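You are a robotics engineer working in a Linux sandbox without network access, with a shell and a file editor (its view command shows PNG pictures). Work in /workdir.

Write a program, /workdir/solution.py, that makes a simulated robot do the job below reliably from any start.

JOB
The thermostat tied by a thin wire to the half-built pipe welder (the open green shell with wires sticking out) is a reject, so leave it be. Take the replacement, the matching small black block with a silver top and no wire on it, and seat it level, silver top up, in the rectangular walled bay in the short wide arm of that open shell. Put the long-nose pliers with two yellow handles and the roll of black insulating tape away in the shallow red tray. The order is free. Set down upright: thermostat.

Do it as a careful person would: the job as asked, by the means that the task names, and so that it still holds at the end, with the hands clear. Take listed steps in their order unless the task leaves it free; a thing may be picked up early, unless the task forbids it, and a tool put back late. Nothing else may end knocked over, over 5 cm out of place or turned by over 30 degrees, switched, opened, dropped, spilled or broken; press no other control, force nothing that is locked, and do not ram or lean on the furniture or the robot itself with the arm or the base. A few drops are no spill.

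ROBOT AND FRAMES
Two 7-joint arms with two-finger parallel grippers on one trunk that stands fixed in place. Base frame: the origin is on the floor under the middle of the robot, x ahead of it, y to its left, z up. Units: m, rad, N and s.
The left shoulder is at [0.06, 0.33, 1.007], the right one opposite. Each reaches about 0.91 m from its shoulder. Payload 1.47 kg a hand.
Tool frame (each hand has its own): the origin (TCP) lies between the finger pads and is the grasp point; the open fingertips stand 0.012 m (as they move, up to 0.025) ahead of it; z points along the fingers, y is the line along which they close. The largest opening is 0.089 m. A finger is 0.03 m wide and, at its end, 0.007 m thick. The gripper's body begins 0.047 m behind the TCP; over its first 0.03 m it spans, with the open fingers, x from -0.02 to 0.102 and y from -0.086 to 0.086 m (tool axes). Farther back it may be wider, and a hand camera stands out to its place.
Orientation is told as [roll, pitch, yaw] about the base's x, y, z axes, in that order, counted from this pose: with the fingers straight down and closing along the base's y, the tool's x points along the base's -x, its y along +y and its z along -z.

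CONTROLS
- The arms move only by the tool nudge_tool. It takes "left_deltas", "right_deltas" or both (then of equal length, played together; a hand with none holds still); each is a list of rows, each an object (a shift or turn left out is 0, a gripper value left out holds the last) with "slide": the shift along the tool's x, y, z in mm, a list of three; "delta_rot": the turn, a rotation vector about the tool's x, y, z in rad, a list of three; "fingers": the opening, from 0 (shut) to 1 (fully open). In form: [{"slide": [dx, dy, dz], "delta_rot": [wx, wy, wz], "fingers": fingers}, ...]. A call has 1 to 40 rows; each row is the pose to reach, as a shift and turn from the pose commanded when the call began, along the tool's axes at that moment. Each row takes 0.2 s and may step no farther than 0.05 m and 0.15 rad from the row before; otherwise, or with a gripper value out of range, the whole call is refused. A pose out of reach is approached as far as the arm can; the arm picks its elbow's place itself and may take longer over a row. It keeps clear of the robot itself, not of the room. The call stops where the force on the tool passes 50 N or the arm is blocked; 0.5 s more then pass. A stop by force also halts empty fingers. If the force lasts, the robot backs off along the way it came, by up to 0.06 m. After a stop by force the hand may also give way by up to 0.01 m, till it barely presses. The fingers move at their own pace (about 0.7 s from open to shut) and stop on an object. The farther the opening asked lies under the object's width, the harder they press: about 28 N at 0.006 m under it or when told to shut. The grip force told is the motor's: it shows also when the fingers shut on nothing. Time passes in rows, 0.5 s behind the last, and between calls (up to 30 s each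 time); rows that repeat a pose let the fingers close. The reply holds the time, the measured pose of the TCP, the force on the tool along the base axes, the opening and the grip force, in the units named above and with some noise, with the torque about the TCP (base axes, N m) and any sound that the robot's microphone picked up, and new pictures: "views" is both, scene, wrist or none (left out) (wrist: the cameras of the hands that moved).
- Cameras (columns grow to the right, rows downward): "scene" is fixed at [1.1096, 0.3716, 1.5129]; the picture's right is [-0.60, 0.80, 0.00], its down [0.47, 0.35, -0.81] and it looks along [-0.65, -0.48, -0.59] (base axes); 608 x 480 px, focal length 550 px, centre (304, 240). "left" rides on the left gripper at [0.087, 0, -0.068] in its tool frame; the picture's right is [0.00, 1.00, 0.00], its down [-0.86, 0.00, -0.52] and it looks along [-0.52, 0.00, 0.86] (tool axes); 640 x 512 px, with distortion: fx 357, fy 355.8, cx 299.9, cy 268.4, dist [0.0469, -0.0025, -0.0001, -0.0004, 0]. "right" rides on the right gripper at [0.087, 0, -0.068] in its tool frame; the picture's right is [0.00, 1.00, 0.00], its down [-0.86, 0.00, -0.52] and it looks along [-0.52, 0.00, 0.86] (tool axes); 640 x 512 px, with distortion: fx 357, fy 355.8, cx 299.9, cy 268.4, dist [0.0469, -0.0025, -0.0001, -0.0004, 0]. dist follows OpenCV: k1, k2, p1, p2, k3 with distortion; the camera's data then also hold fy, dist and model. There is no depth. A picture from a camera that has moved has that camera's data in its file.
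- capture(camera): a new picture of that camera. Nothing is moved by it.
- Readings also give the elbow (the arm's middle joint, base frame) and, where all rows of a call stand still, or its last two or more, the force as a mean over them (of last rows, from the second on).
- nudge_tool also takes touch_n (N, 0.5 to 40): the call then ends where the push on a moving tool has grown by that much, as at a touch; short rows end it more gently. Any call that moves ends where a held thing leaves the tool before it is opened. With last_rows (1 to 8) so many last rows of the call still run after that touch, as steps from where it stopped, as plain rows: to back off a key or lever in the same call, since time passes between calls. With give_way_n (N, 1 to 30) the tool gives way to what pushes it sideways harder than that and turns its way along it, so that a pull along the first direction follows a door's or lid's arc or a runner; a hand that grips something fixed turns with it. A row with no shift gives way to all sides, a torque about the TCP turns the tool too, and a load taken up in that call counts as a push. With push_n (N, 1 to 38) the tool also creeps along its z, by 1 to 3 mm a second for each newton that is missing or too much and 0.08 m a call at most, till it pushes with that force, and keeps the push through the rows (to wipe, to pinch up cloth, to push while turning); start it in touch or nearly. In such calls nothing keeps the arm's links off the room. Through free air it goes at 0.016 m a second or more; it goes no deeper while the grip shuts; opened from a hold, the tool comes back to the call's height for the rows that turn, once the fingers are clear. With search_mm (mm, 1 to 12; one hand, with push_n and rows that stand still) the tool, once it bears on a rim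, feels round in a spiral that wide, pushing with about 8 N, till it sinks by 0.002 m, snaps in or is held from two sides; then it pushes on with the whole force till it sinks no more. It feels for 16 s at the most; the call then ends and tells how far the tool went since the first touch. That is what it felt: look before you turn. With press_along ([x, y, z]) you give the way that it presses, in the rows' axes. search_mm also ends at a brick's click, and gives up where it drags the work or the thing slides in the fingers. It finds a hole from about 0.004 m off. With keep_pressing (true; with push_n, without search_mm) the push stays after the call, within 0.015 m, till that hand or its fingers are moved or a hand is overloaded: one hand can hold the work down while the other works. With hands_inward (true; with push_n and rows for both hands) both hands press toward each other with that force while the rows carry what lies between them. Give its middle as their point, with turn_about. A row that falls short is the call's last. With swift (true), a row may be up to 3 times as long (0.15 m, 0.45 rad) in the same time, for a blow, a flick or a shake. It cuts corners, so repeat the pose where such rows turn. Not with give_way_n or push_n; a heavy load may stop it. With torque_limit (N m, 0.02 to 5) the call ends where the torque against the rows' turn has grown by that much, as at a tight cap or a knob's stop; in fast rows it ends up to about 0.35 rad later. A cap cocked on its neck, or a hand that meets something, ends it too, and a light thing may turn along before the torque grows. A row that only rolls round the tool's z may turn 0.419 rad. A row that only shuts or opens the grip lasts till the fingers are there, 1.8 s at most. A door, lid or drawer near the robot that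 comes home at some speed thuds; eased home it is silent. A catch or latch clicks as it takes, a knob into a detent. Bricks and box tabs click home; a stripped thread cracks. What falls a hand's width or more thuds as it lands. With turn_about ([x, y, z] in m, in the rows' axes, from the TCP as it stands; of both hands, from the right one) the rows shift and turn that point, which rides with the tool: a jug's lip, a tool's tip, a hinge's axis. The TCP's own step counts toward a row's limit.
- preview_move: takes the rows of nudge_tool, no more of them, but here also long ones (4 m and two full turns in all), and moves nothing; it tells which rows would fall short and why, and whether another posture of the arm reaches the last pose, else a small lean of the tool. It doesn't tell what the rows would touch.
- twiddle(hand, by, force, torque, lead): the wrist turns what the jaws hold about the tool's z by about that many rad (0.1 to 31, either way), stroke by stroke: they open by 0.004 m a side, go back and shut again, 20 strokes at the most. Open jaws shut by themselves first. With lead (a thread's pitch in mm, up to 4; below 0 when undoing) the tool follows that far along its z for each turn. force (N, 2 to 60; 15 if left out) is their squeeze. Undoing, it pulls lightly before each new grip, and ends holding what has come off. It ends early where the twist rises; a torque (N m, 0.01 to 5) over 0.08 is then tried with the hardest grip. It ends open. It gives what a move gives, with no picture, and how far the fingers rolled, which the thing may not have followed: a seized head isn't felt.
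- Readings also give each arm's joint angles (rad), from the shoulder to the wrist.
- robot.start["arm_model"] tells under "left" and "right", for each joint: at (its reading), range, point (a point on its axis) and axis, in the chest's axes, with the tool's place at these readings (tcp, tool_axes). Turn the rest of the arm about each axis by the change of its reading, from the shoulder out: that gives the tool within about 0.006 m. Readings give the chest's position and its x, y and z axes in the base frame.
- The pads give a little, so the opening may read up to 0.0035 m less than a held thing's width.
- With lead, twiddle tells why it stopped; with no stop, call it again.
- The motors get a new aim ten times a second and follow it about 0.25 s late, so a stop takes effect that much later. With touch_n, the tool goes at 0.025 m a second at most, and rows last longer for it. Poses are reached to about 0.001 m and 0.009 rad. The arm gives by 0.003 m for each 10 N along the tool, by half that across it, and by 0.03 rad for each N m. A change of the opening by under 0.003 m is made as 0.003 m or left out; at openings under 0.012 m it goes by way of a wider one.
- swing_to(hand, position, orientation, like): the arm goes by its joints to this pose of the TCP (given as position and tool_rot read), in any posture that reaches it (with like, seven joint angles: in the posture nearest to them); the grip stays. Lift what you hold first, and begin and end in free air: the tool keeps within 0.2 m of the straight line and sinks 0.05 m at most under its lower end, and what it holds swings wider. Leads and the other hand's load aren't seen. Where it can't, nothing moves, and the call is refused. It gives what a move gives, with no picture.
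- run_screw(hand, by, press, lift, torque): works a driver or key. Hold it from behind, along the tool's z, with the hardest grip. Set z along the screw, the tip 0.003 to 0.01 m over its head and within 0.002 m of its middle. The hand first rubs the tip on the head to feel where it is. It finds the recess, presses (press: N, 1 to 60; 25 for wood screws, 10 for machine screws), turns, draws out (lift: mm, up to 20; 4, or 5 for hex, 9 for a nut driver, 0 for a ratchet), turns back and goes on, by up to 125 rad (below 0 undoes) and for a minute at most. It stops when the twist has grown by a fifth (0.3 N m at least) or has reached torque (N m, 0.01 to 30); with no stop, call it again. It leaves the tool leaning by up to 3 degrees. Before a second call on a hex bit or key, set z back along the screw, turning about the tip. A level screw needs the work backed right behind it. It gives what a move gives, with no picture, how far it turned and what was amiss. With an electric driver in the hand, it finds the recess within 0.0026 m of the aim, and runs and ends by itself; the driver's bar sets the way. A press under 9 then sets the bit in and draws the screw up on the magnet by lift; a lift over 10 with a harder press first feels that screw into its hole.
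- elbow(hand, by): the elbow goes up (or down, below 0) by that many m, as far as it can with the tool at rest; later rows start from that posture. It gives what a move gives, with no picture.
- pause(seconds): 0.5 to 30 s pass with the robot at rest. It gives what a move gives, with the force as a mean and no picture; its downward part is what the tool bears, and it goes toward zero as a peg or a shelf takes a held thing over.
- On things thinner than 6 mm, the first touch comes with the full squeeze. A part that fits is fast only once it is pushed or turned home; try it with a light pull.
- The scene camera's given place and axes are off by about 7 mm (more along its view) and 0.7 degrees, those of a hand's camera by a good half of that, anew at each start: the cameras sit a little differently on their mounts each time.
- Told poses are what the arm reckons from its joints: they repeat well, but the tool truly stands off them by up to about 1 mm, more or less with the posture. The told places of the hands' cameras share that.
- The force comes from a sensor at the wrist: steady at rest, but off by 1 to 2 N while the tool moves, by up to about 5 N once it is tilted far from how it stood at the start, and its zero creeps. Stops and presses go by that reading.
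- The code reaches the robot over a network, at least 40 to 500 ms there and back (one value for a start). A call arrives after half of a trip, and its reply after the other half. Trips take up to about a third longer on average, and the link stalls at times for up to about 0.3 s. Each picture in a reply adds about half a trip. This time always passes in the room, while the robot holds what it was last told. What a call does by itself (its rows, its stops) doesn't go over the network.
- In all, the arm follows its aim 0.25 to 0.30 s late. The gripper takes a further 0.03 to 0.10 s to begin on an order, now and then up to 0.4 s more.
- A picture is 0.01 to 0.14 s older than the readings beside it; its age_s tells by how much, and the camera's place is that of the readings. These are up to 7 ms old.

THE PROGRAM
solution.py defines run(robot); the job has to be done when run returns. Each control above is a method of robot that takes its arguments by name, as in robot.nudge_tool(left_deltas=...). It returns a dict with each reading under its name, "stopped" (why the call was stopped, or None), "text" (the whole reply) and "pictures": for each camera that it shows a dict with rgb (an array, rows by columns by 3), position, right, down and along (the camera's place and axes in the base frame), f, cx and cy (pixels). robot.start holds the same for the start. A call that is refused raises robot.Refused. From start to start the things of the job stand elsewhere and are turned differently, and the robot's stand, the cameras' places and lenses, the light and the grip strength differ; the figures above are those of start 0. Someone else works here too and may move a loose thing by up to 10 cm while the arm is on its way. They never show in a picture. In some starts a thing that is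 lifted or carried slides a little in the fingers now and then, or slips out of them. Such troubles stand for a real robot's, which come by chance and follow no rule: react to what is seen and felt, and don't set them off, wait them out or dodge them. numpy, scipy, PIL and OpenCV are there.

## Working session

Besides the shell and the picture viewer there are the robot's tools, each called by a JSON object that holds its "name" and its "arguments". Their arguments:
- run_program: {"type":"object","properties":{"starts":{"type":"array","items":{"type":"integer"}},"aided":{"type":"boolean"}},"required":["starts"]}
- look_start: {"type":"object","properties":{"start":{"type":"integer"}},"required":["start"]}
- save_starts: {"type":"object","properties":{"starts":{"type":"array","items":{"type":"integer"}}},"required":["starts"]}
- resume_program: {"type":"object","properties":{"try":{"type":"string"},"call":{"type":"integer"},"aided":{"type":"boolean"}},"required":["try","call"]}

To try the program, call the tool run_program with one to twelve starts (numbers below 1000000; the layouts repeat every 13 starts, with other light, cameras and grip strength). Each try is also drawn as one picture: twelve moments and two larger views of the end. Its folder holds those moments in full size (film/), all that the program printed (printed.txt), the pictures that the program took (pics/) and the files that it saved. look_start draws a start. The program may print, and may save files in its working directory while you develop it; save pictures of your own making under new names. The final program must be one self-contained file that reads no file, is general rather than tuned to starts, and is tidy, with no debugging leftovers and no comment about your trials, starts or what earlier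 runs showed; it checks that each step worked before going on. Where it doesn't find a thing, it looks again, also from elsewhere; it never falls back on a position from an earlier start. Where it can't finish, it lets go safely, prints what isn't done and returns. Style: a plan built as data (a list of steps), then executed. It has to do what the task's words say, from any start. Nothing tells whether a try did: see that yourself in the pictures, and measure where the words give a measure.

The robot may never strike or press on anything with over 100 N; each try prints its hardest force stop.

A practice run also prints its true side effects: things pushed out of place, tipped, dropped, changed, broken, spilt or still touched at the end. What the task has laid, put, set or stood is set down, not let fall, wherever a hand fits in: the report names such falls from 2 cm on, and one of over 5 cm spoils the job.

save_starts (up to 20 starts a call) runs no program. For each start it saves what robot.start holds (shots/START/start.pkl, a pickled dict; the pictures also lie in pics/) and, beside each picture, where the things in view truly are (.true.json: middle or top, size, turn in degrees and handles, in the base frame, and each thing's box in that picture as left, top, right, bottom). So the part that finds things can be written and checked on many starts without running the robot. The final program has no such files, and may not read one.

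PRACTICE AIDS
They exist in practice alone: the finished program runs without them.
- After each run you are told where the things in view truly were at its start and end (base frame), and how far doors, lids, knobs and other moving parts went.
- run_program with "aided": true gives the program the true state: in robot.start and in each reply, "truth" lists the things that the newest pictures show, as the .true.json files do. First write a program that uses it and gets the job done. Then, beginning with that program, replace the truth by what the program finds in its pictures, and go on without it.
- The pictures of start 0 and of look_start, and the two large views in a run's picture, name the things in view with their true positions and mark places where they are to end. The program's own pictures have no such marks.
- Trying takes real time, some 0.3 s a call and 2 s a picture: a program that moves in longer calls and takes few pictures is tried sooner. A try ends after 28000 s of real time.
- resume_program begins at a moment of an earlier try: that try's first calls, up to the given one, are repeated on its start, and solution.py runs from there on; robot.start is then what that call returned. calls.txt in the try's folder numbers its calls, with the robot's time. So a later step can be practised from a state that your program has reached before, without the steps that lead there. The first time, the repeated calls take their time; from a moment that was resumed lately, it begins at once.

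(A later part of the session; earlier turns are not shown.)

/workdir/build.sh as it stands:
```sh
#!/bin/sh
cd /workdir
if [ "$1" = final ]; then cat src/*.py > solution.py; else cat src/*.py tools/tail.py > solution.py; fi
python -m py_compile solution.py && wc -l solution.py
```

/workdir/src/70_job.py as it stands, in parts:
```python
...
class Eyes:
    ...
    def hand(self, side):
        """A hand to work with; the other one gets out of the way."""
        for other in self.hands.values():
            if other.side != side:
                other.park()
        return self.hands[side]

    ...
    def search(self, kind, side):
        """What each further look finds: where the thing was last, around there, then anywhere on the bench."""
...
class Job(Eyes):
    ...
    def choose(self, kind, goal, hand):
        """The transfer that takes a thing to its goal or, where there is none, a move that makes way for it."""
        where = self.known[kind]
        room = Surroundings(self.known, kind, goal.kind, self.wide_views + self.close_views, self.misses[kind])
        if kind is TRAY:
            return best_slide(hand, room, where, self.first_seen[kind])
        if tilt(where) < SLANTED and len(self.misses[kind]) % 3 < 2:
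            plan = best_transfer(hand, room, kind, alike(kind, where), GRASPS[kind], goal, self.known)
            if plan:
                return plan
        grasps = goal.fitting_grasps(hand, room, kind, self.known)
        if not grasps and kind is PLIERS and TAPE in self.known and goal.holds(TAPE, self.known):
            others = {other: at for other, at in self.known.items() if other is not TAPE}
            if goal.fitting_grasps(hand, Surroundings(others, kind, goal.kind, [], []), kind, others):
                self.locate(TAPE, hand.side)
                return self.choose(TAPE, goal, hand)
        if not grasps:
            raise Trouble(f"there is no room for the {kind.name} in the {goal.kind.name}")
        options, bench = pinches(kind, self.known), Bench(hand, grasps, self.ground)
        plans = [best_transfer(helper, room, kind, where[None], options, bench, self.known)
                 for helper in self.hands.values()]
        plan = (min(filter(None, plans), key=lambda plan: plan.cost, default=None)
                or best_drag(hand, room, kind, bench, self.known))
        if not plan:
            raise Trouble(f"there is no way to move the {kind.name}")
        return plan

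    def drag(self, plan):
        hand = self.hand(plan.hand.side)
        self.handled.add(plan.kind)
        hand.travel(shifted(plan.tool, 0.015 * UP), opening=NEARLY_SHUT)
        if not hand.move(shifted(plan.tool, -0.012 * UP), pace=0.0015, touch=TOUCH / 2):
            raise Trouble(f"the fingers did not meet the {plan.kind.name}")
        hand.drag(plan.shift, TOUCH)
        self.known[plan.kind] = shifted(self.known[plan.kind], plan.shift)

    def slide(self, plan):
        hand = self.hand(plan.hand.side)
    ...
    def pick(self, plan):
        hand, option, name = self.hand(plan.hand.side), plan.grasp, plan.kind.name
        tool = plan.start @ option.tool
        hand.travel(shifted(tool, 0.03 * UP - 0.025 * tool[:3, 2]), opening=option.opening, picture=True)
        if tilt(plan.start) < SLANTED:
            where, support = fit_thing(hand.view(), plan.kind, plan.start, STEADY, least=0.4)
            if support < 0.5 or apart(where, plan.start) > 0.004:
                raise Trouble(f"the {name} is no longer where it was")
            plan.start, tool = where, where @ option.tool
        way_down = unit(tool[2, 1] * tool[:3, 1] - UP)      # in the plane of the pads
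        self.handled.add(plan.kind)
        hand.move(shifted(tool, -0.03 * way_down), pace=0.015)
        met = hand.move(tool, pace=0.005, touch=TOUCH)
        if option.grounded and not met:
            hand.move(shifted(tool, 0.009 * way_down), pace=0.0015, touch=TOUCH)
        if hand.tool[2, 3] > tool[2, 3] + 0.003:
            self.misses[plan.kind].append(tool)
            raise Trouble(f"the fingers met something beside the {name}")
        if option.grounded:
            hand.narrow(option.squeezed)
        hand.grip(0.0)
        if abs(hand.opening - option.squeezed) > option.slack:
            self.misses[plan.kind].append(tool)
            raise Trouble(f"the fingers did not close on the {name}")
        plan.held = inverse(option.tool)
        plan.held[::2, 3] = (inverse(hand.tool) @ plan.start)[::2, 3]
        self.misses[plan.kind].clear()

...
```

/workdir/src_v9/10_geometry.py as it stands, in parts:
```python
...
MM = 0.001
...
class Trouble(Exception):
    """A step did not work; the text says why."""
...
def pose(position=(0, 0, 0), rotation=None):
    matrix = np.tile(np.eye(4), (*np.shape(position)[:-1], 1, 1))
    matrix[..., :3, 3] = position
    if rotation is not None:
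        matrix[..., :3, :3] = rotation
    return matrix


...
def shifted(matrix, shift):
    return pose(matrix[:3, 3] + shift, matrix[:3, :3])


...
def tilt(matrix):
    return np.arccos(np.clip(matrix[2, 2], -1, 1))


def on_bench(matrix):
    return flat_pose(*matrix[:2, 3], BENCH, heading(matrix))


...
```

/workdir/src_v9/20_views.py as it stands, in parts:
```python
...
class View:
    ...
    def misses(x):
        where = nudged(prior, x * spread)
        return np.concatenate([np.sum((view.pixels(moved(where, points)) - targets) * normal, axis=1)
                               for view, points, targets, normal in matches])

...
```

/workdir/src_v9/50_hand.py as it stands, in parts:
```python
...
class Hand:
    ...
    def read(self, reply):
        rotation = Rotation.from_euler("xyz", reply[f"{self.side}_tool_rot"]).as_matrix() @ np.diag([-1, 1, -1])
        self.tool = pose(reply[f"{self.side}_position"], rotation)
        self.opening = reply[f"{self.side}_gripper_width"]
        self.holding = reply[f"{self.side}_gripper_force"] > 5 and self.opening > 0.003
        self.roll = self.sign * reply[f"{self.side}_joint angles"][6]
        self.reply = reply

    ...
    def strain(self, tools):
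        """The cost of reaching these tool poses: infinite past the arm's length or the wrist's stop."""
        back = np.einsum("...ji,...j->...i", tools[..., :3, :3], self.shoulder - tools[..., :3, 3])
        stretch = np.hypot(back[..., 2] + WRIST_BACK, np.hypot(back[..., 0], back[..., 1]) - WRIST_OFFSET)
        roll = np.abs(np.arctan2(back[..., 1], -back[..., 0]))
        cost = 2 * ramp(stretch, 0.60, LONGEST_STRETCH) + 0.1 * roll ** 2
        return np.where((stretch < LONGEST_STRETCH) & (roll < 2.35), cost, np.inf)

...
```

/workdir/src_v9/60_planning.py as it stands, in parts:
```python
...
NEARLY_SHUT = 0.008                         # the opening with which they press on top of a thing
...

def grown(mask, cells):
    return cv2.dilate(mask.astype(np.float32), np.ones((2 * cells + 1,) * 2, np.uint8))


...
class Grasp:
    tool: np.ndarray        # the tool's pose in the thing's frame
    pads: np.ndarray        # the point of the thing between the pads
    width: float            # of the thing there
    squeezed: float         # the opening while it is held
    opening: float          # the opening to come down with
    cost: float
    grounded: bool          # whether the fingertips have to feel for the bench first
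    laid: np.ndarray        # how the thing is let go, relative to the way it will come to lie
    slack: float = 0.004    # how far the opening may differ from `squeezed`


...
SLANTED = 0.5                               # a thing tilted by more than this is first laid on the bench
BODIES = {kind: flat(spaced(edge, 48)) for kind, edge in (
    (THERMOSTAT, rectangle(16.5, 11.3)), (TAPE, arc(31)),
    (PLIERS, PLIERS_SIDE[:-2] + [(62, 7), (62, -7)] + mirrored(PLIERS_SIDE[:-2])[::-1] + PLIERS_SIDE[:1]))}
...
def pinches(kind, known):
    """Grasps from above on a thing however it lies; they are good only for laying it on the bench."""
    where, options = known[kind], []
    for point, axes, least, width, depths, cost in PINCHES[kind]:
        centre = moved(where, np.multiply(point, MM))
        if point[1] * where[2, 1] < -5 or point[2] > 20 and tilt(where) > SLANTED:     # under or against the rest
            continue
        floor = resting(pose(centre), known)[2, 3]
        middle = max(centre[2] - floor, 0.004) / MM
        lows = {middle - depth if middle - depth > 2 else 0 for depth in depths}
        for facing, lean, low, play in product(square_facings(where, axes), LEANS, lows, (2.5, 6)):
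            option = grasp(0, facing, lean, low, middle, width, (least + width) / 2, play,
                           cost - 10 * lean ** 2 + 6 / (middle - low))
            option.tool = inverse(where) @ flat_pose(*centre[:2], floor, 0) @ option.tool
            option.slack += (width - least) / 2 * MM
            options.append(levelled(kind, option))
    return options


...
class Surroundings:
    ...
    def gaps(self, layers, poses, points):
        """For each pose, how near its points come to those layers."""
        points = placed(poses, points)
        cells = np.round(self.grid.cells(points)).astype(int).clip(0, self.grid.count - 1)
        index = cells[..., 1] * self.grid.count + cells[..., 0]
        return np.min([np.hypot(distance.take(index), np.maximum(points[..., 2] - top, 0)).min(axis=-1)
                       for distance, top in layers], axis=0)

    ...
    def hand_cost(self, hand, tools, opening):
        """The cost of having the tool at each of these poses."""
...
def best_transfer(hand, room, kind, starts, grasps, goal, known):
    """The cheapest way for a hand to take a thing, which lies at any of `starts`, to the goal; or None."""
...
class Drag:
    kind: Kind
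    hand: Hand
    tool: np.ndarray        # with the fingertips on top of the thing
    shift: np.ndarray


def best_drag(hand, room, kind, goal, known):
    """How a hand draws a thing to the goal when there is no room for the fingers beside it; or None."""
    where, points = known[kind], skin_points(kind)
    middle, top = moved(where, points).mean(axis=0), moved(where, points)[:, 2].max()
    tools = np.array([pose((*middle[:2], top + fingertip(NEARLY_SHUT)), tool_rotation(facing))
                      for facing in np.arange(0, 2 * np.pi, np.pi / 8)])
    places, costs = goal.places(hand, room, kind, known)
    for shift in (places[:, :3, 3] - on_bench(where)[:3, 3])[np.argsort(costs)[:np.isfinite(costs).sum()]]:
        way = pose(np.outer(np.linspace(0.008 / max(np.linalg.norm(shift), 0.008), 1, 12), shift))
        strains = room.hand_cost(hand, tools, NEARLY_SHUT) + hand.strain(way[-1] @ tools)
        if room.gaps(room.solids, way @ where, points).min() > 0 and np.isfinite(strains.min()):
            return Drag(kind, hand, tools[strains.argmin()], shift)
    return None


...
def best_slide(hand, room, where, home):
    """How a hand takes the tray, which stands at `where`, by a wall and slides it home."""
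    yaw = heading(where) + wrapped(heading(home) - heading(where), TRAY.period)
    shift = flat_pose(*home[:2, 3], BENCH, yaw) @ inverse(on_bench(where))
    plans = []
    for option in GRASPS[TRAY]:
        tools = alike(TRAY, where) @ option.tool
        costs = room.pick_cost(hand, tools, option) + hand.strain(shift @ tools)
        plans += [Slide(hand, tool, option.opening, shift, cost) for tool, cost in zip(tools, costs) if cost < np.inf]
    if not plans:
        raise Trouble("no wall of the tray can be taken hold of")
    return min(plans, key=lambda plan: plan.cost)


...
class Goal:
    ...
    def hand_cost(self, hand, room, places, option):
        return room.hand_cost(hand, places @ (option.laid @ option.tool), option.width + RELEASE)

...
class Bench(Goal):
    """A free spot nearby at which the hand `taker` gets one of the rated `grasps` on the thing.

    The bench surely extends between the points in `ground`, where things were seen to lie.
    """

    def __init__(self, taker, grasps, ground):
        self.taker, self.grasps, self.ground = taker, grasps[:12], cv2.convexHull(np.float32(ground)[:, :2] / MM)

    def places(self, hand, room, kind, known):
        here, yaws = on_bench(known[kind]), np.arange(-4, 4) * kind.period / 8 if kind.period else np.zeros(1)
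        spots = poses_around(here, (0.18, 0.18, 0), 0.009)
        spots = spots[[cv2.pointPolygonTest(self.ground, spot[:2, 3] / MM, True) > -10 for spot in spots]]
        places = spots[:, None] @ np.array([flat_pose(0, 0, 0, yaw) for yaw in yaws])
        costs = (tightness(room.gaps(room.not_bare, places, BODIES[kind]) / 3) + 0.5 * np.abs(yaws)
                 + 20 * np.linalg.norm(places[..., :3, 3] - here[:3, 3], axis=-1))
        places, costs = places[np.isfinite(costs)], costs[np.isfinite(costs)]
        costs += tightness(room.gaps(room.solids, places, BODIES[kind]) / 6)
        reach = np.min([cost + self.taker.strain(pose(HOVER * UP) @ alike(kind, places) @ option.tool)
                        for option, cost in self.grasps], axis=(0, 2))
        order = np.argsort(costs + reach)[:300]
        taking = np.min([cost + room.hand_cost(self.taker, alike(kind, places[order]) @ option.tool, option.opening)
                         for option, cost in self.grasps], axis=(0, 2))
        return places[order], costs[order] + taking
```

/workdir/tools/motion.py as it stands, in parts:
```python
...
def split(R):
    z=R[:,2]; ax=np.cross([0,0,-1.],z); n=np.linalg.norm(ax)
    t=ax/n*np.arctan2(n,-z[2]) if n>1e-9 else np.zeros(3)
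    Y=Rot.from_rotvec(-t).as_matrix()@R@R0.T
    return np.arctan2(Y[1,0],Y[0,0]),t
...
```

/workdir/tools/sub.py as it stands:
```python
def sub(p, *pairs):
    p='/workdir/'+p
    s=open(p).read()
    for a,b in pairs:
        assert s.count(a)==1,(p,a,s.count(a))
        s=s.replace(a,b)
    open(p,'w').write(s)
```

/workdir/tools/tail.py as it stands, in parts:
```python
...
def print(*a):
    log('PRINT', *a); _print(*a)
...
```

View /workdir/view/a.png

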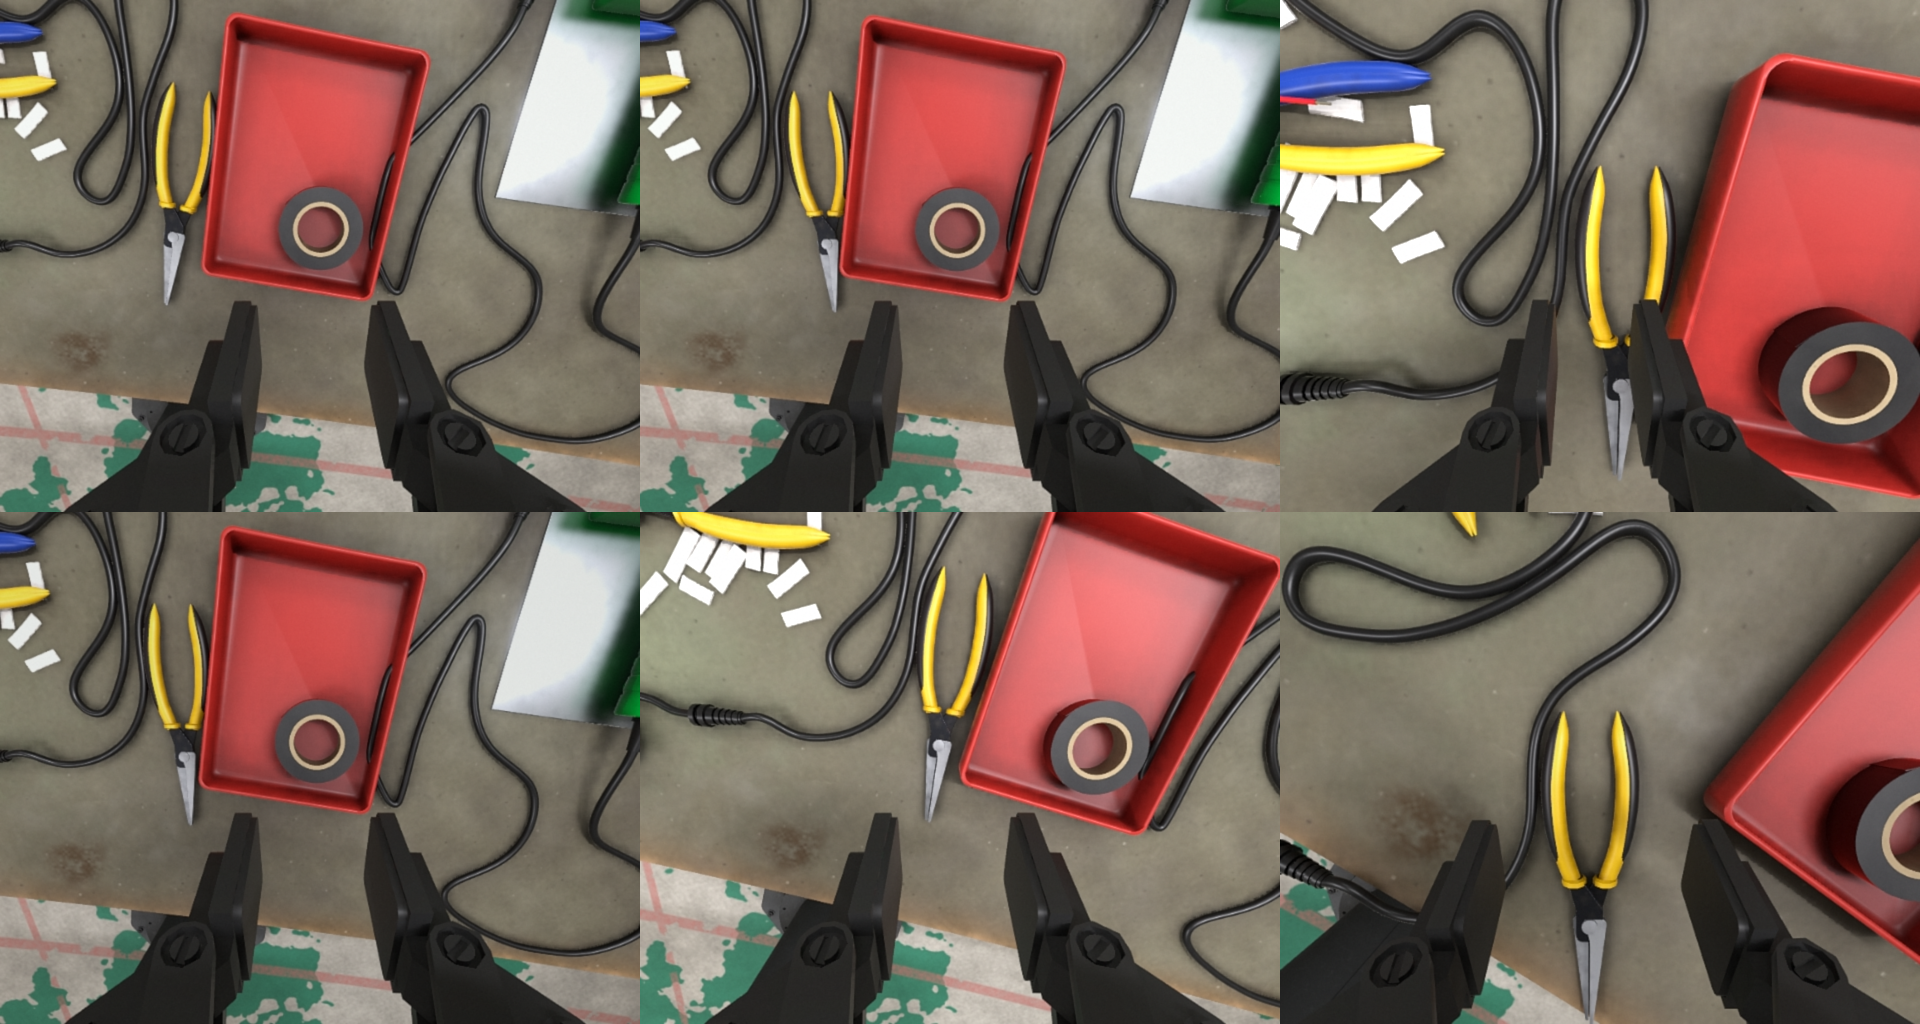

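```bash
cd /workdir && grep -A14 '^PLAN pair' runs/04*/log.txt 2>/dev/null | head -40 | cut -c1-260; ls runs/*/log.txt | wc -l
```

```text
runs/041_start1315/log.txt:PLAN pair of pliers right Tray cost 7.3 pads [-62.    0.    4.5] open 61 lean 0>0 tilt 0>1 start [646.3 -89.8 799.9   0.1  -1.2] place [ 748.7 -202.4  801.8    0.6   40.2] gaps pick 41.4 place 10.6 body 3.2 4.3s
runs/041_start1315/log.txt-  #24 91.0 nudge r n=6 [0.5842, -0.0884, 0.8793] w 0.0612 0.1 F [0.0, 0.3, 0.0] q [0.8, 0.5, -0.4, 1.7, 0.2, 1.0, 0.3] el 1.246  PIC 
runs/041_start1315/log.txt-    refit pair of pliers support 0.75 moved [ 0.8 -0.7 -0.2 -0.2 -3.  -7.4] TRUE [0.621, -0.081, 0.805] yaw 179.0 tilt 0 [0.647, -0.09, 0.8]
runs/041_start1315/log.txt-  #25 92.6 nudge r n=2 [0.5849, -0.0889, 0.8541] w 0.0612 0.1 F [-0.2, -0.2, -0.2] q [0.8, 0.5, -0.4, 1.7, 0.2, 0.9, 0.3] el 1.2391   
runs/041_start1315/log.txt-  #26 94.8 nudge r n=7 [0.5848, -0.0883, 0.8238] w 0.0612 0.1 F [-0.2, 0.1, 0.1] q [0.8, 0.6, -0.4, 1.8, 0.3, 0.9, 0.3] el 1.23 touch  
runs/041_start1315/log.txt-  #27 96.7 nudge r n=6 [0.5847, -0.0882, 0.8208] w 0.0612 0.0 F [-0.1, -0.3, 0.6] q [0.8, 0.6, -0.4, 1.8, 0.3, 0.9, 0.3] el 1.229 touch  stopped in row 5 (right hand): the force on the tool changed by as much as was asked; the comman
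runs/041_start1315/log.txt-  #28 97.6 nudge r n=1 [0.5849, -0.0884, 0.8228] w 0.0612 0.1 F [0.0, 0.0, -0.1] q [0.8, 0.6, -0.4, 1.8, 0.3, 0.9, 0.3] el 1.2298   
runs/041_start1315/log.txt-  #29 99.0 nudge r n=1 [0.5852, -0.0875, 0.8247] w 0.032 27.4 F [-1.7, 0.7, 3.3] q [0.8, 0.6, -0.4, 1.8, 0.3, 0.9, 0.3] el 1.2311    heard: thud
runs/041_start1315/log.txt-  #30 101.3 nudge r n=7 [0.585, -0.0887, 0.8658] w 0.032 27.7 F [-0.1, 0.0, -1.7] q [0.8, 0.5, -0.4, 1.7, 0.2, 1.0, 0.3] el 1.2429  PIC 
runs/041_start1315/log.txt-    held pair of pliers support 0.57 moved [-0.2  0.2 -0.7  0.4  1.  -5.5] at [646.7 -90.7 840.    0.3  -2. ] 0.1s TRUE [0.623, -0.085, 0.846] yaw -175.0 tilt 0 [0.649, -0.091, 0.841]
runs/041_start1315/log.txt-  #31 104.9 nudge r n=12 [0.7018, -0.2426, 0.8652] w 0.0315 27.5 F [-0.2, 0.2, -1.7] q [0.3, 0.7, -0.3, 1.3, 0.2, 1.1, -0.7] el 1.1951  PIC 
runs/041_start1315/log.txt-    held pair of pliers support 0.48 moved [  0.1  -0.4  -3.6   0.  -13.5   7.1] at [ 748.9 -202.5  836.7    1.2   40.8] 0.1s TRUE [0.731, -0.211, 0.847] yaw -132.0 tilt 2 [0.755, -0.197, 0.843]
runs/041_start1315/log.txt-    refit tray support 0.93 moved [-0.   1.2  0.7 -0.9  4.1  0.9] TRUE [0.721, -0.214, 0.816] yaw -21.0 tilt 1 [0.8, 0.832]
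runs/041_start1315/log.txt-  #32 107.5 nudge r n=7 [0.7017, -0.243, 0.8416] w 0.0315 27.9 F [0.0, 0.4, -1.4] q [0.3, 0.7, -0.3, 1.4, 0.2, 1.1, -0.7] el 1.1871 touch  
runs/041_start1315/log.txt-  #33 109.9 nudge r n=8 [0.7021, -0.243, 0.8348] w 0.0315 27.9 F [0.6, 0.0, 0.0] q [0.3, 0.8, -0.3, 1.4, 0.2, 1.0, -0.7] el 1.185 touch  stopped in row 8 (right hand): the force on the tool changed by as much as was asked; the comman
--
runs/041_start1328/log.txt:PLAN pair of pliers right Tray cost 10.3 pads [-62.    0.    4.5] open 61 lean 7>7 tilt 0>1 start [646.2 -90.4 799.9   0.1  -1.3] place [ 760.7 -199.1  802.7    1.3   37.8] gaps pick 60.0 place 5.8 body 1.0 5.3s
runs/041_start1328/log.txt-  #25 97.5 nudge r n=6 [0.5783, -0.0892, 0.8812] w 0.0611 0.1 F [0.0, 0.2, 0.2] q [1.0, 0.4, -0.6, 1.9, 0.2, 0.8, 0.3] el 1.2579  PIC 
runs/041_start1328/log.txt-    refit pair of pliers support 0.79 moved [-0.1 -0.1 -0.2 -0.4 -2.3 -2.4] TRUE [0.621, -0.081, 0.805] yaw 179.0 tilt 0 [0.647, -0.09, 0.8]
runs/041_start1328/log.txt-  #26 99.2 nudge r n=2 [0.5816, -0.0881, 0.8553] w 0.0611 0.1 F [0.1, 0.1, 0.0] q [1.0, 0.5, -0.6, 1.9, 0.3, 0.8, 0.3] el 1.2491   
runs/041_start1328/log.txt-  #27 101.4 nudge r n=6 [0.5814, -0.089, 0.8255] w 0.0611 0.1 F [0.0, 0.0, -0.1] q [0.9, 0.5, -0.5, 1.9, 0.3, 0.7, 0.3] el 1.2399 touch  
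runs/041_start1328/log.txt-  #28 103.3 nudge r n=6 [0.5817, -0.0887, 0.822] w 0.0611 0.0 F [-0.1, 0.2, 0.3] q [0.9, 0.5, -0.5, 1.9, 0.3, 0.7, 0.3] el 1.2388 touch  stopped in row 5 (right hand): the force on the tool changed by as much as was asked; the comman
runs/041_start1328/log.txt-  #29 104.4 nudge r n=1 [0.5814, -0.0888, 0.8244] w 0.0611 0.0 F [-0.1, -0.1, 0.1] q [0.9, 0.5, -0.5, 1.9, 0.3, 0.7, 0.3] el 1.2398   
runs/041_start1328/log.txt-  #30 106.5 nudge r n=1 [0.5819, -0.0889, 0.8263] w 0.032 24.1 F [0.2, 1.0, 4.7] q [0.9, 0.5, -0.5, 1.9, 0.3, 0.7, 0.3] el 1.2409    heard: thud
runs/041_start1328/log.txt-  #31 108.9 nudge r n=7 [0.5815, -0.0889, 0.8694] w 0.032 24.0 F [-0.1, 0.1, -1.5] q [1.0, 0.4, -0.6, 1.9, 0.2, 0.8, 0.3] el 1.2539  PIC 
runs/041_start1328/log.txt-    held pair of pliers support 0.72 moved [ 0.   0.2 -2.  -0.2 39.5 -7.2] at [645.5 -90.9 838.4   2.   -1.9] 0.1s TRUE [0.623, -0.085, 0.848] yaw -175.0 tilt 0 [0.649, -0.091, 0.843]
runs/041_start1328/log.txt-  #32 112.7 nudge r n=12 [0.7075, -0.239, 0.8714] w 0.032 24.7 F [-0.1, 0.1, -1.2] q [0.4, 0.6, -0.3, 1.5, 0.3, 0.9, -0.7] el 1.2141  PIC 
runs/041_start1328/log.txt-    held pair of pliers support 0.71 moved [-0.1 -0.1 -0.2 -0.1  4.2  2.5] at [ 759.4 -199.5  842.7    1.3   37.7] 0.1s TRUE [0.738, -0.21, 0.852] yaw -135.0 tilt 3 [0.762, -0.197, 0.848]
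runs/041_start1328/log.txt-    refit tray support 0.92 moved [-0.4  1.4  0.2 -2.5 -7.3 -1.1] TRUE [0.726, -0.205, 0.817] yaw -27.0 tilt 1 [0.8, 0.833]
runs/041_start1328/log.txt-  #33 115.7 nudge r n=8 [0.7084, -0.2406, 0.8422] w 0.032 24.1 F [0.1, 0.2, -1.0] q [0.4, 0.7, -0.4, 1.5, 0.4, 0.8, -0.8] el 1.2049 touch  
runs/041_start1328/log.txt-  #34 117.7 nudge r n=8 [0.7092, -0.2402, 0.8385] w 0.032 24.9 F [-0.2, 0.2, 1.1] q [0.4, 0.7, -0.4, 1.5, 0.4, 0.8, -0.8] el 1.2031 touch  stopped in row 5 (right hand): the force on the tool changed by as much as was asked; the comm
--
runs/041_start1341/log.txt:PLAN pair of pliers right Tray cost 7.0 pads [-62.    0.    4.5] open 61 lean 7>8 tilt 0>1 start [646.2 -88.5 799.9   0.1  -1.3] place [ 754.1 -197.8  803.2    1.4   41.1] gaps pick 55.5 place 6.6 body 3.6 3.6s
runs/041_start1341/log.txt-  #24 89.7 nudge r n=6 [0.5791, -0.0872, 0.8804] w 0.0612 0.2 F [0.5, -0.4, 0.6] q [0.8, 0.4, -0.4, 1.9, 0.1, 0.8, 0.4] el 1.2611  PIC 
runs/041_start1341/log.txt-    refit pair of pliers support 0.80 moved [ 0.1 -0.6 -0.1  0.1 -2.5 -0.4] TRUE [0.621, -0.081, 0.805] yaw 179.0 tilt 0 [0.647, -0.09, 0.8]
runs/041_start1341/log.txt-  #25 91.1 nudge r n=2 [0.5819, -0.088, 0.8564] w 0.0612 0.1 F [0.4, -0.3, 0.4] q [0.8, 0.4, -0.4, 1.9, 0.1, 0.8, 0.4] el 1.2541   
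runs/041_start1341/log.txt-  #26 93.2 nudge r n=7 [0.5814, -0.0881, 0.8249] w 0.0612 0.0 F [0.5, -0.5, 0.3] q [0.8, 0.5, -0.4, 1.9, 0.2, 0.7, 0.4] el 1.2449 touch  
runs/041_start1341/log.txt-  #27 95.0 nudge r n=6 [0.5817, -0.0876, 0.8221] w 0.0612 0.1 F [0.2, -0.9, 1.6] q [0.8, 0.5, -0.4, 1.9, 0.2, 0.7, 0.4] el 1.2441 touch  stopped in row 6 (right hand): the force on the tool changed by as much as was asked; the comman
runs/041_start1341/log.txt-  #28 95.8 nudge r n=1 [0.5813, -0.0876, 0.824] w 0.0612 0.0 F [0.3, -0.7, 0.5] q [0.8, 0.5, -0.4, 1.9, 0.2, 0.7, 0.4] el 1.2439   
runs/041_start1341/log.txt-  #29 97.5 nudge r n=1 [0.5817, -0.0873, 0.826] w 0.0318 28.0 F [0.8, 0.9, 4.4] q [0.8, 0.5, -0.4, 1.9, 0.2, 0.7, 0.4] el 1.245    heard: thud
176
```

```bash
cd /workdir && cat > tools/grips.py <<'E'
import glob,re,collections,numpy as np
st=collections.defaultdict(list)
for f in sorted(glob.glob('runs/0[2-5]*/log.txt')):
    L=open(f).read().split('\n'); cur=None
    for l in L:
        m=re.match(r'PLAN (.*?) (left|right) (\w+) cost \S+ pads \[(.*?)\] open (\d+) lean (-?\d+)',l)
        if m: cur=m; continue
        if l.startswith(('PLAN','LOCATED')): cur=None
        if cur:
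            g=re.search(r'\] w (\S+) (\S+) F',l)
            if g and float(g[2])>10:
                pads=[float(x) for x in cur[4].split()]
                key=(cur[1],cur[3],pads[0] if cur[3]!='Bench' else 0,int(cur[5]) if cur[3]=='Bench' else 0)
                st[key].append((round(float(g[1])*1e3,1),int(cur[6]),f.split('/')[1])); cur=None
for k,v in sorted(st.items()):
    w=np.array([x[0] for x in v]); v.sort()
    print(k,len(v),'pct',np.percentile(w,[0,5,50,95,100]).round(1),'low',v[:2],'high',v[-3:])
E
python tools/grips.py
```

```text
('pair of pliers', 'Bench', 0, 24) 4 pct [17.2 17.2 17.3 17.3 17.3] low [(17.2, 9, '027_start215'), (17.3, 9, '042_start410')] high [(17.3, 9, '042_start410'), (17.3, 9, '046_start1697'), (17.3, 9, '056_start1814')]
('pair of pliers', 'Bench', 0, 25) 4 pct [12.8 12.8 12.8 12.8 12.8] low [(12.8, 9, '056_start1818'), (12.8, 9, '056_start1818')] high [(12.8, 9, '056_start1818'), (12.8, 9, '056_start1818'), (12.8, 9, '056_start1818')]
('pair of pliers', 'Bench', 0, 31) 10 pct [17.3 17.3 17.3 18.9 19.6] low [(17.3, 9, '056_start1814'), (17.3, 9, '056_start1814')] high [(17.3, 17, '045_start1702'), (18.1, 9, '046_start1702'), (19.6, 9, '046_start1702')]
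('pair of pliers', 'Tray', -82.0, 0) 2 pct [30.1 30.1 30.1 30.1 30.1] low [(30.1, 0, '027_start216'), (30.1, 0, '027_start216')] high [(30.1, 0, '027_start216'), (30.1, 0, '027_start216')]
('pair of pliers', 'Tray', -62.0, 0) 88 pct [ 9.1 29.8 31.1 32.5 46. ] low [(9.1, 27, '045_start1702'), (9.1, 28, '046_start1702')] high [(32.5, 0, '056_start1809'), (46.0, 19, '046_start1702'), (46.0, 19, '046_start1702')]
('pair of pliers', 'Tray', -55.0, 0) 27 pct [ 9.2 25.3 32.3 32.5 32.5] low [(9.2, 21, '039_start324'), (22.8, 39, '039_start314')] high [(32.5, 0, '027_start213'), (32.5, 0, '056_start1809'), (32.5, 7, '045_start1712')]
('pair of pliers', 'Tray', -47.0, 0) 8 pct [32.  32.  32.4 32.4 32.4] low [(32.0, 39, '056_start1819'), (32.0, 39, '056_start1819')] high [(32.4, 39, '056_start1819'), (32.4, 39, '056_start1819'), (32.4, 39, '056_start1819')]
('pliers', 'Bench', 0, 24) 1 pct [17.1 17.1 17.1 17.1 17.1] low [(17.1, 9, '026_start111')] high [(17.1, 9, '026_start111')]
('pliers', 'Bench', 0, 25) 3 pct [12.9 12.9 12.9 12.9 12.9] low [(12.9, 0, '023_start1'), (12.9, 0, '023_start1')] high [(12.9, 0, '023_start1'), (12.9, 0, '023_start1'), (12.9, 0, '026_start106')]
('pliers', 'Bench', 0, 28) 1 pct [17.1 17.1 17.1 17.1 17.1] low [(17.1, 26, '022_start10')] high [(17.1, 26, '022_start10')]
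('pliers', 'Bench', 0, 31) 1 pct [6.4 6.4 6.4 6.4 6.4] low [(6.4, 17, '023_start9')] high [(6.4, 17, '023_start9')]
('pliers', 'Tray', -72.0, 0) 1 pct [31.1 31.1 31.1 31.1 31.1] low [(31.1, 7, '021_start28')] high [(31.1, 7, '021_start28')]
('pliers', 'Tray', -62.0, 0) 39 pct [30.4 30.7 30.9 32.5 32.5] low [(30.4, 28, '026_start114'), (30.7, 21, '021_start24')] high [(32.5, 35, '023_start4'), (32.5, 41, '023_start4'), (32.5, 42, '022_start4')]
('pliers', 'Tray', -55.0, 0) 6 pct [32.3 32.3 32.4 32.5 32.5] low [(32.3, 0, '022_start0'), (32.4, 12, '023_start3')] high [(32.4, 13, '023_start3'), (32.5, 7, '022_start8'), (32.5, 7, '022_start8')]
('pliers', 'Tray', -47.0, 0) 1 pct [32.5 32.5 32.5 32.5 32.5] low [(32.5, 14, '022_start4')] high [(32.5, 14, '022_start4')]
('tape', 'Bench', 0, 74) 2 pct [59.8 59.9 60.7 61.5 61.6] low [(59.8, 26, '023_start1'), (61.6, 52, '023_start4')] high [(59.8, 26, '023_start1'), (61.6, 52, '023_start4')]
('tape', 'Tray', 0.0, 0) 143 pct [ 0.  60.3 61.2 62.3 63.1] low [(0.0, 34, '034_start311'), (59.9, 6, '026_start106')] high [(62.4, 19, '027_start209'), (62.4, 41, '023_start4'), (63.1, 39, '034_start311')]
('thermostat', 'Bay', 0.0, 0) 103 pct [0.  0.6 6.  6.1 6.1] low [(0.0, 0, '022_start4'), (0.0, 0, '023_start4')] high [(6.1, 1, '020_start38'), (6.1, 2, '020_start38'), (6.1, 2, '020_start38')]
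('thermostat', 'Bench', 0, 16) 3 pct [5.9 5.9 6.  6.1 6.1] low [(5.9, 0, '020_start3'), (6.0, 0, '021_start90')] high [(5.9, 0, '020_start3'), (6.0, 0, '021_start90'), (6.1, 0, '021_start38')]
('thermostat', 'Bench', 0, 28) 2 pct [23.1 23.1 23.2 23.2 23.2] low [(23.1, 52, '025_start1'), (23.2, 52, '023_start3')] high [(23.1, 52, '025_start1'), (23.2, 52, '023_start3')]
('thermostat', 'Bench', 0, 35) 2 pct [22.9 22.9 23.  23.1 23.1] low [(22.9, 17, '025_start5'), (23.1, 52, '023_start4')] high [(22.9, 17, '025_start5'), (23.1, 52, '023_start4')]
('thermostat', 'Bench', 0, 36) 1 pct [28.8 28.8 28.8 28.8 28.8] low [(28.8, 52, '025_start0')] high [(28.8, 52, '025_start0')]
('thermostat', 'Bench', 0, 41) 2 pct [30.4 30.4 30.6 30.8 30.8] low [(30.4, 23, '020_start38'), (30.8, 23, '020_start77')] high [(30.4, 23, '020_start38'), (30.8, 23, '020_start77')]
('thermostat', 'Bench', 0, 43) 5 pct [29.1 29.1 29.3 30.7 30.7] low [(29.1, 17, '026_start116'), (29.3, 17, '034_start311')] high [(29.3, 17, '042_start402'), (30.5, 52, '025_start10'), (30.7, -26, '025_start5')]
```

```bash
cd /workdir && python - <<'E'
import sys; sys.path.insert(0,'tools')
from sub import sub
sub('src/60_planning.py',
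 ('''    slack: float = 0.004    # how far the opening may differ from `squeezed`
''','''    spread: float = 0.0     # how much wider or narrower the thing may be, depending on where the pads meet it

    def fits(self, opening):
        """Whether the fingers have shut on the thing, and on no cord beside it."""
        return -0.004 - self.spread < opening - self.squeezed < 0.0018 + self.spread
'''),
 ('''            option.slack += (width - least) / 2 * MM
''','''            option.spread = (width - least) / 2 * MM
'''),
 ('''    places, costs = goal.places(hand, room, kind, known)
    for shift in (places[:, :3, 3] - on_bench(where)[:3, 3])[np.argsort(costs)[:np.isfinite(costs).sum()]]:
        way = pose(np.outer(np.linspace(0.008 / max(np.linalg.norm(shift), 0.008), 1, 12), shift))
        strains = room.hand_cost(hand, tools, NEARLY_SHUT) + hand.strain(way[-1] @ tools)
        if room.gaps(room.solids, way @ where, points).min() > 0 and np.isfinite(strains.min()):
            return Drag(kind, hand, tools[strains.argmin()], shift)
    return None
''','''    tool_costs, plans = room.hand_cost(hand, tools, NEARLY_SHUT), []
    for place, cost in zip(*goal.places(hand, room, kind, known)):
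        shift = place[:3, 3] - on_bench(where)[:3, 3]
        way = pose(np.outer(np.linspace(0.008 / max(np.linalg.norm(shift), 0.008), 1, 12), shift))
        crossing = np.mean(room.gaps(room.clutter, way @ on_bench(where), BODIES[kind][:, None, None]) == 0)
        costs = cost + 100 * crossing + tool_costs + hand.strain(way[-1] @ tools)
        if room.gaps(room.solids, way @ where, points).min() > 0 and np.isfinite(costs.min()):
            plans.append(Drag(kind, hand, tools[costs.argmin()], shift, costs.min()))
    return cheapest(plans)
'''),
 ('''    tool: np.ndarray        # with the fingertips on top of the thing
    shift: np.ndarray
''','''    tool: np.ndarray        # with the fingertips on top of the thing
    shift: np.ndarray
    cost: float
'''),
 ('''    if not plans:
        raise Trouble("no wall of the tray can be taken hold of")
    return min(plans, key=lambda plan: plan.cost)
''','''    if not plans:
        raise Trouble("no wall of the tray can be taken hold of")
    return cheapest(plans)
'''),
 ('''def grown(mask, cells):''','''def cheapest(plans):
    return min(filter(None, plans), key=lambda plan: plan.cost, default=None)


def grown(mask, cells):'''),
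 ('''    The bench surely extends between the points in `ground`, where things were seen to lie.
    """

    def __init__(self, taker, grasps, ground):
        self.taker, self.grasps, self.ground = taker, grasps[:12], cv2.convexHull(np.float32(ground)[:, :2] / MM)

    def places(self, hand, room, kind, known):
        here, yaws = on_bench(known[kind]), np.arange(-4, 4) * kind.period / 8 if kind.period else np.zeros(1)
''','''    The bench surely extends between the points in `ground`, where things were seen to lie.
    `turning` says whether the thing can be turned on its way.
    """

    def __init__(self, taker, grasps, ground, turning):
        self.taker, self.grasps, self.turning = taker, grasps[:12], turning
        self.ground = cv2.convexHull(np.float32(ground)[:, :2] / MM)

    def places(self, hand, room, kind, known):
        here, yaws = on_bench(known[kind]), np.unique(np.arange(-4, 4) * kind.period / 8 * self.turning)
'''))
sub('src/70_job.py',
 ('''        if tilt(where) < SLANTED and len(self.misses[kind]) % 3 < 2:
''','''        misses = len(self.misses[kind]) % 4         # two go to the goal's own grasps, one to a pinch, one to a drag
        if tilt(where) < SLANTED and misses < 2:
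'''),
 ('''        options, bench = pinches(kind, self.known), Bench(hand, grasps, self.ground)
        plans = [best_transfer(helper, room, kind, where[None], options, bench, self.known)
                 for helper in self.hands.values()]
        plan = (min(filter(None, plans), key=lambda plan: plan.cost, default=None)
                or best_drag(hand, room, kind, bench, self.known))
        if not plan:
            raise Trouble(f"there is no way to move the {kind.name}")
        return plan
''','''        options, bench = pinches(kind, self.known), Bench(hand, grasps, self.ground, turning=True)
        plan = cheapest(best_transfer(helper, room, kind, where[None], options, bench, self.known)
                        for helper in self.hands.values())
        if not plan or misses == 3:
            plan = best_drag(hand, room, kind, Bench(hand, grasps, self.ground, turning=False), self.known) or plan
        if not plan:
            raise Trouble(f"there is no way to move the {kind.name}")
        return plan
'''),
 ('''        self.known[plan.kind] = shifted(self.known[plan.kind], plan.shift)
''','''        self.known[plan.kind] = shifted(self.known[plan.kind], plan.shift)
        self.misses[plan.kind].clear()
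'''),
 ('''        if abs(hand.opening - option.squeezed) > option.slack:
''','''        if not option.fits(hand.opening):
'''))
E
sed -n 1,60p src/35_tumbled.py
```

```text
# ---------------------------------------------------------------- finding a thing that has tumbled

def loft(colour, rings):
    """Patches of a surface through rings of points (mm): the colour, their middles and their areas as vectors."""
    rings = np.array(rings) * MM
    first, second, third, fourth = rings[:-1, :-1], rings[:-1, 1:], rings[1:, 1:], rings[1:, :-1]
    return (colour, (first + second + third + fourth).reshape(-1, 3) / 4,
            np.cross(third - first, fourth - second).reshape(-1, 3) / 2)


def stack(colour, edge, *levels):
    """An upright surface with a given edge, scaled and lifted by each of the levels."""
    return loft(colour, [np.c_[scale * np.array(edge), np.full(len(edge), height)] for scale, height in levels])


def rod(colour, sections, start, end, count):
    """A part of the surface of a rod along x, from its sections: x, y, half width, half height."""
    angles = np.linspace(start, end, count + 1)
    return loft(colour, [np.c_[np.full(count + 1, x), y + wide * np.cos(angles), 4.5 + high * np.sin(angles)]
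                         for x, y, wide, high in spaced(sections, 18)])


BLOCK_EDGE = np.linspace(rectangle(13, 10.8)[:-1], rectangle(13, 10.8)[1:], 7, axis=1).reshape(-1, 2)
BLOCK_CORNER = np.array([(15, 8.8), (11, 12.8)])
HANDLE_SECTIONS = np.array([(-110, 13, 0.5, 0.5), (-100, 14.8, 3, 3), (-90, 16.3, 4.8, 4.6), (-72, 18, 5.5, 5),
                            (-60, 17.3, 5.3, 5), (-48, 15.3, 4.8, 4.6), (-30, 9.8, 4.5, 4.5), (-19, 8.5, 5, 5)])
SKINS = {
    THERMOSTAT: [stack("black", BLOCK_EDGE, *[(scale, 0) for scale in (0, 0.4, 0.7)],
                       *[(1, height) for height in np.linspace(0, 13.5, 5)]),
                 stack("steel", BLOCK_EDGE * (1.11, 1.05), (1, 13.5), (1, 17)),
                 stack("mirror", BLOCK_EDGE * (1.11, 1.05), (1, 17), (0.6, 17), (0.2, 17)),
                 stack("edge", BLOCK_EDGE, (0.85, -2), (1.15, 2)),
                 stack("edge", BLOCK_EDGE * (1.11, 1.05), (1.15, 15), (0.85, 19)),
                 *[stack("edge", BLOCK_CORNER[::x * y] * (x, y), *[(1, z) for z in (0, 4.5, 9, 13.5)])
                   for x, y in product((1, -1), repeat=2)],
                 stack("steel", arc(2.9)[::3], (1, 17), (1, 22), (1, 27), (1, 31), (0, 31))],
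    TAPE: [stack("black", arc(1), (20.5, 0), (24, 0), (28, 0), (31, 0), (31, 4), (31, 9.5), (31, 15), (31, 19),
                 (28, 19), (24, 19), (20.5, 19)),
           stack("card", arc(1), (17.5, 0), (20.5, 0)), stack("card", arc(1), (20.5, 19), (17.5, 19)),
           stack("edge", arc(1), (29, -2), (33, 2)), stack("edge", arc(1), (33, 17), (29, 21))],
    PLIERS: [rod(colour, HANDLE_SECTIONS * (1, side, 1, 1), start + turned, end + turned, count)
             for side, turned in ((1, 0), (-1, np.pi))
             for colour, start, end, count in (("yellow", 1.1, 2 * np.pi - 1.1, 5), ("black", -1.1, 1.1, 3))]
    + [rod("metal", [(-22, 0, 9.5, 4), (-3, 0, 8.7, 4.5), (20, 0, 6, 3.5), (62, 0, 1.5, 1.2)], 0, 2 * np.pi, 6)]}
STEEPEST = {THERMOSTAT: 2.5, TAPE: 1.7, PLIERS: 1.7}      # tape and pliers look the same either way up


def skin_points(kind):
    return np.vstack([middles for _, middles, _ in SKINS[kind]])


def evidence(view, colour, width):
    """How far each pixel speaks for (1) or against (-1) a surface of that colour that is narrower than `width`."""
    dull, backdrop = view.colour("not vivid"), np.maximum(view.colour("bench"), view.colour("vivid"))
    if colour == "edge":
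        slopes = np.hypot(*np.gradient(np.log(blur(view.rgb, 1.0) + 15), axis=(0, 1))).max(axis=-1)
        return (2 * ramp(slopes, 0.015, 0.05) - 1) * dull * view.clear
    match = dull * {
```

```bash
cd /workdir && ./build.sh && awk 'length>120' src/*.py
```

```text
1836 solution.py
```

{"name": "resume_program", "arguments": {"try": "runs/057_start527", "call": 61, "aided": true}}

```text
start 527: the program ran to its end; ended at 737 s after 168 calls; force stops 0; side effects: long-nose pliers was let fall 3 cm into its place; picture: runs/059_start527/film.png
truly, at the start (base frame, m): spare thermostat middle [0.633, -0.05, 0.815], turned 75.0 degrees; thermostat bay of the half-built welder top [0.582, 0.179, 0.802], turned -73.0 degrees; long-nose pliers middle [0.731, -0.138, 0.805], turned -4.0 degrees; thermostat tray middle [0.768, -0.224, 0.817], turned -92.0 degrees; insulating tape middle [0.602, -0.255, 0.809], turned -144.0 degrees; cord brown core middle [0.611, 0.157, 0.822]; short red lamp lead middle [0.614, 0.197, 0.826]; half-built pipe welder middle [0.589, 0.172, 0.82], turned -73.0 degrees; finished welder flex middle [0.705, -0.397, 0.805]; rubber band middle [0.591, 0.245, 0.822]; short lead sleeve middle [0.619, 0.205, 0.829], turned -23.0 degrees; bubble wrap middle [0.588, 0.272, 0.82], its own corners [[0.592, 0.319, 0.817], [0.612, 0.245, 0.827], [0.63, 0.233, 0.826], [0.6, 0.315, 0.809]], 44% lying open; long red lamp lead middle [0.652, 0.166, 0.825]; cord blue core middle [0.659, 0.147, 0.823]; splice sleeve middle [0.668, 0.163, 0.827], turned -23.0 degrees; thermostat capillary middle [0.653, 0.213, 0.823]
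truly, at the end (base frame, m): spare thermostat middle [0.581, 0.18, 0.817], turned 103.0 degrees; thermostat bay of the half-built welder top [0.582, 0.179, 0.802], turned -73.0 degrees; long-nose pliers middle [0.729, -0.147, 0.805], turned 9.0 degrees; thermostat tray middle [0.767, -0.226, 0.815], turned -91.0 degrees; insulating tape middle [0.729, -0.241, 0.813], turned 153.0 degrees; bubble wrap middle [0.594, 0.446, 0.813], its own corners [[0.598, 0.401, 0.819], [0.562, 0.469, 0.822], [0.555, 0.464, 0.808], [0.592, 0.401, 0.808]], 39% lying open; wrapped heating plate middle [0.595, 0.454, 0.811], turned 118.0 degrees; taped sheet of dot stickers middle [0.537, 0.36, 0.768], its own corners [[0.527, 0.38, 0.748], [0.527, 0.34, 0.748], [0.548, 0.34, 0.788], [0.548, 0.38, 0.788]], 53% lying open; steel stand foot middle [0.622, 0.373, 0.809], turned -63.0 degrees; bubble wrap middle [0.588, 0.272, 0.82], its own corners [[0.592, 0.319, 0.817], [0.612, 0.245, 0.827], [0.63, 0.233, 0.826], [0.6, 0.315, 0.809]], 44% lying open; rubber band middle [0.591, 0.245, 0.822]; wide sleeve middle [0.643, 0.344, 0.801], turned -33.0 degrees; smoothing paddle middle [0.666, 0.424, 0.82], turned 44.0 degrees; solder wire middle [0.694, 0.375, 0.82]; taped sheet of dot stickers middle [0.532, 0.255, 0.754], its own corners [[0.518, 0.29, 0.72], [0.518, 0.22, 0.72], [0.548, 0.22, 0.788], [0.548, 0.29, 0.788]], 46% lying open; half-built pipe welder middle [0.589, 0.172, 0.82], turned -73.0 degrees
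truly, parts that move: long-nose pliers moving arm turns from 0 (shut) to -14 (open) degrees: 0 at the start, -3.7 to 0 on the way, 0 at the end; finished welder dial turns from 0 (shut) to 240 (open) degrees: 0 at the start, 0 to 0 on the way, 0 at the end
put the long-nose pliers in the red tray: the fingers met something beside the pair of pliers; looking again
put the long-nose pliers in the red tray: the fingers met something beside the pair of pliers; looking again
put the long-nose pliers in the red tray: the fingers met something beside the pair of pliers; looking again
put the long-nose pliers in the red tray: the fingers met something beside the pair of pliers; looking again
put the long-nose pliers in the red tray: the fingers met something beside the pair of pliers; looking again
put the long-nose pliers in the red tray: the fingers met something beside the pair of pliers; looking again
put the long-nose pliers in the red tray: the fingers met something beside the pair of pliers; looking again
put the long-nose pliers in the red tray: the fingers met something beside the pair of pliers; looking again
put the long-nose pliers in the red tray: the fingers met something beside the pair of pliers; looking again
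put the long-nose pliers in the red tray: the fingers met something beside the pair of pliers; looking again
put the long-nose pliers in the red tray: the fingers met something beside the pair of pliers; looking again
put the long-nose pliers in the red tray: the fingers met something beside the pair of pliers; looking again
put the long-nose pliers in the red tray: the fingers met something beside the pair of pliers; looking again
put the long-nose pliers in the red tray: the fingers met something beside the pair of pliers; looking again
put the long-nose pliers in the red tray: the fingers met something beside the pair of pliers; looking again
put the long-nose pliers in the red tray: the fingers met something beside the pair of pliers; looking again
put the long-nose pliers in the red tray: the fingers met something beside the pair of pliers; looking again
put the long-nose pliers in the red tray: the fingers met something beside the pair of pliers; looking again
done: seat the spare thermostat in the shell's bay
done: put the insulating tape in the red tray
NOT DONE: put the long-nose pliers in the red tray
done: leave the red tray where it stood
```

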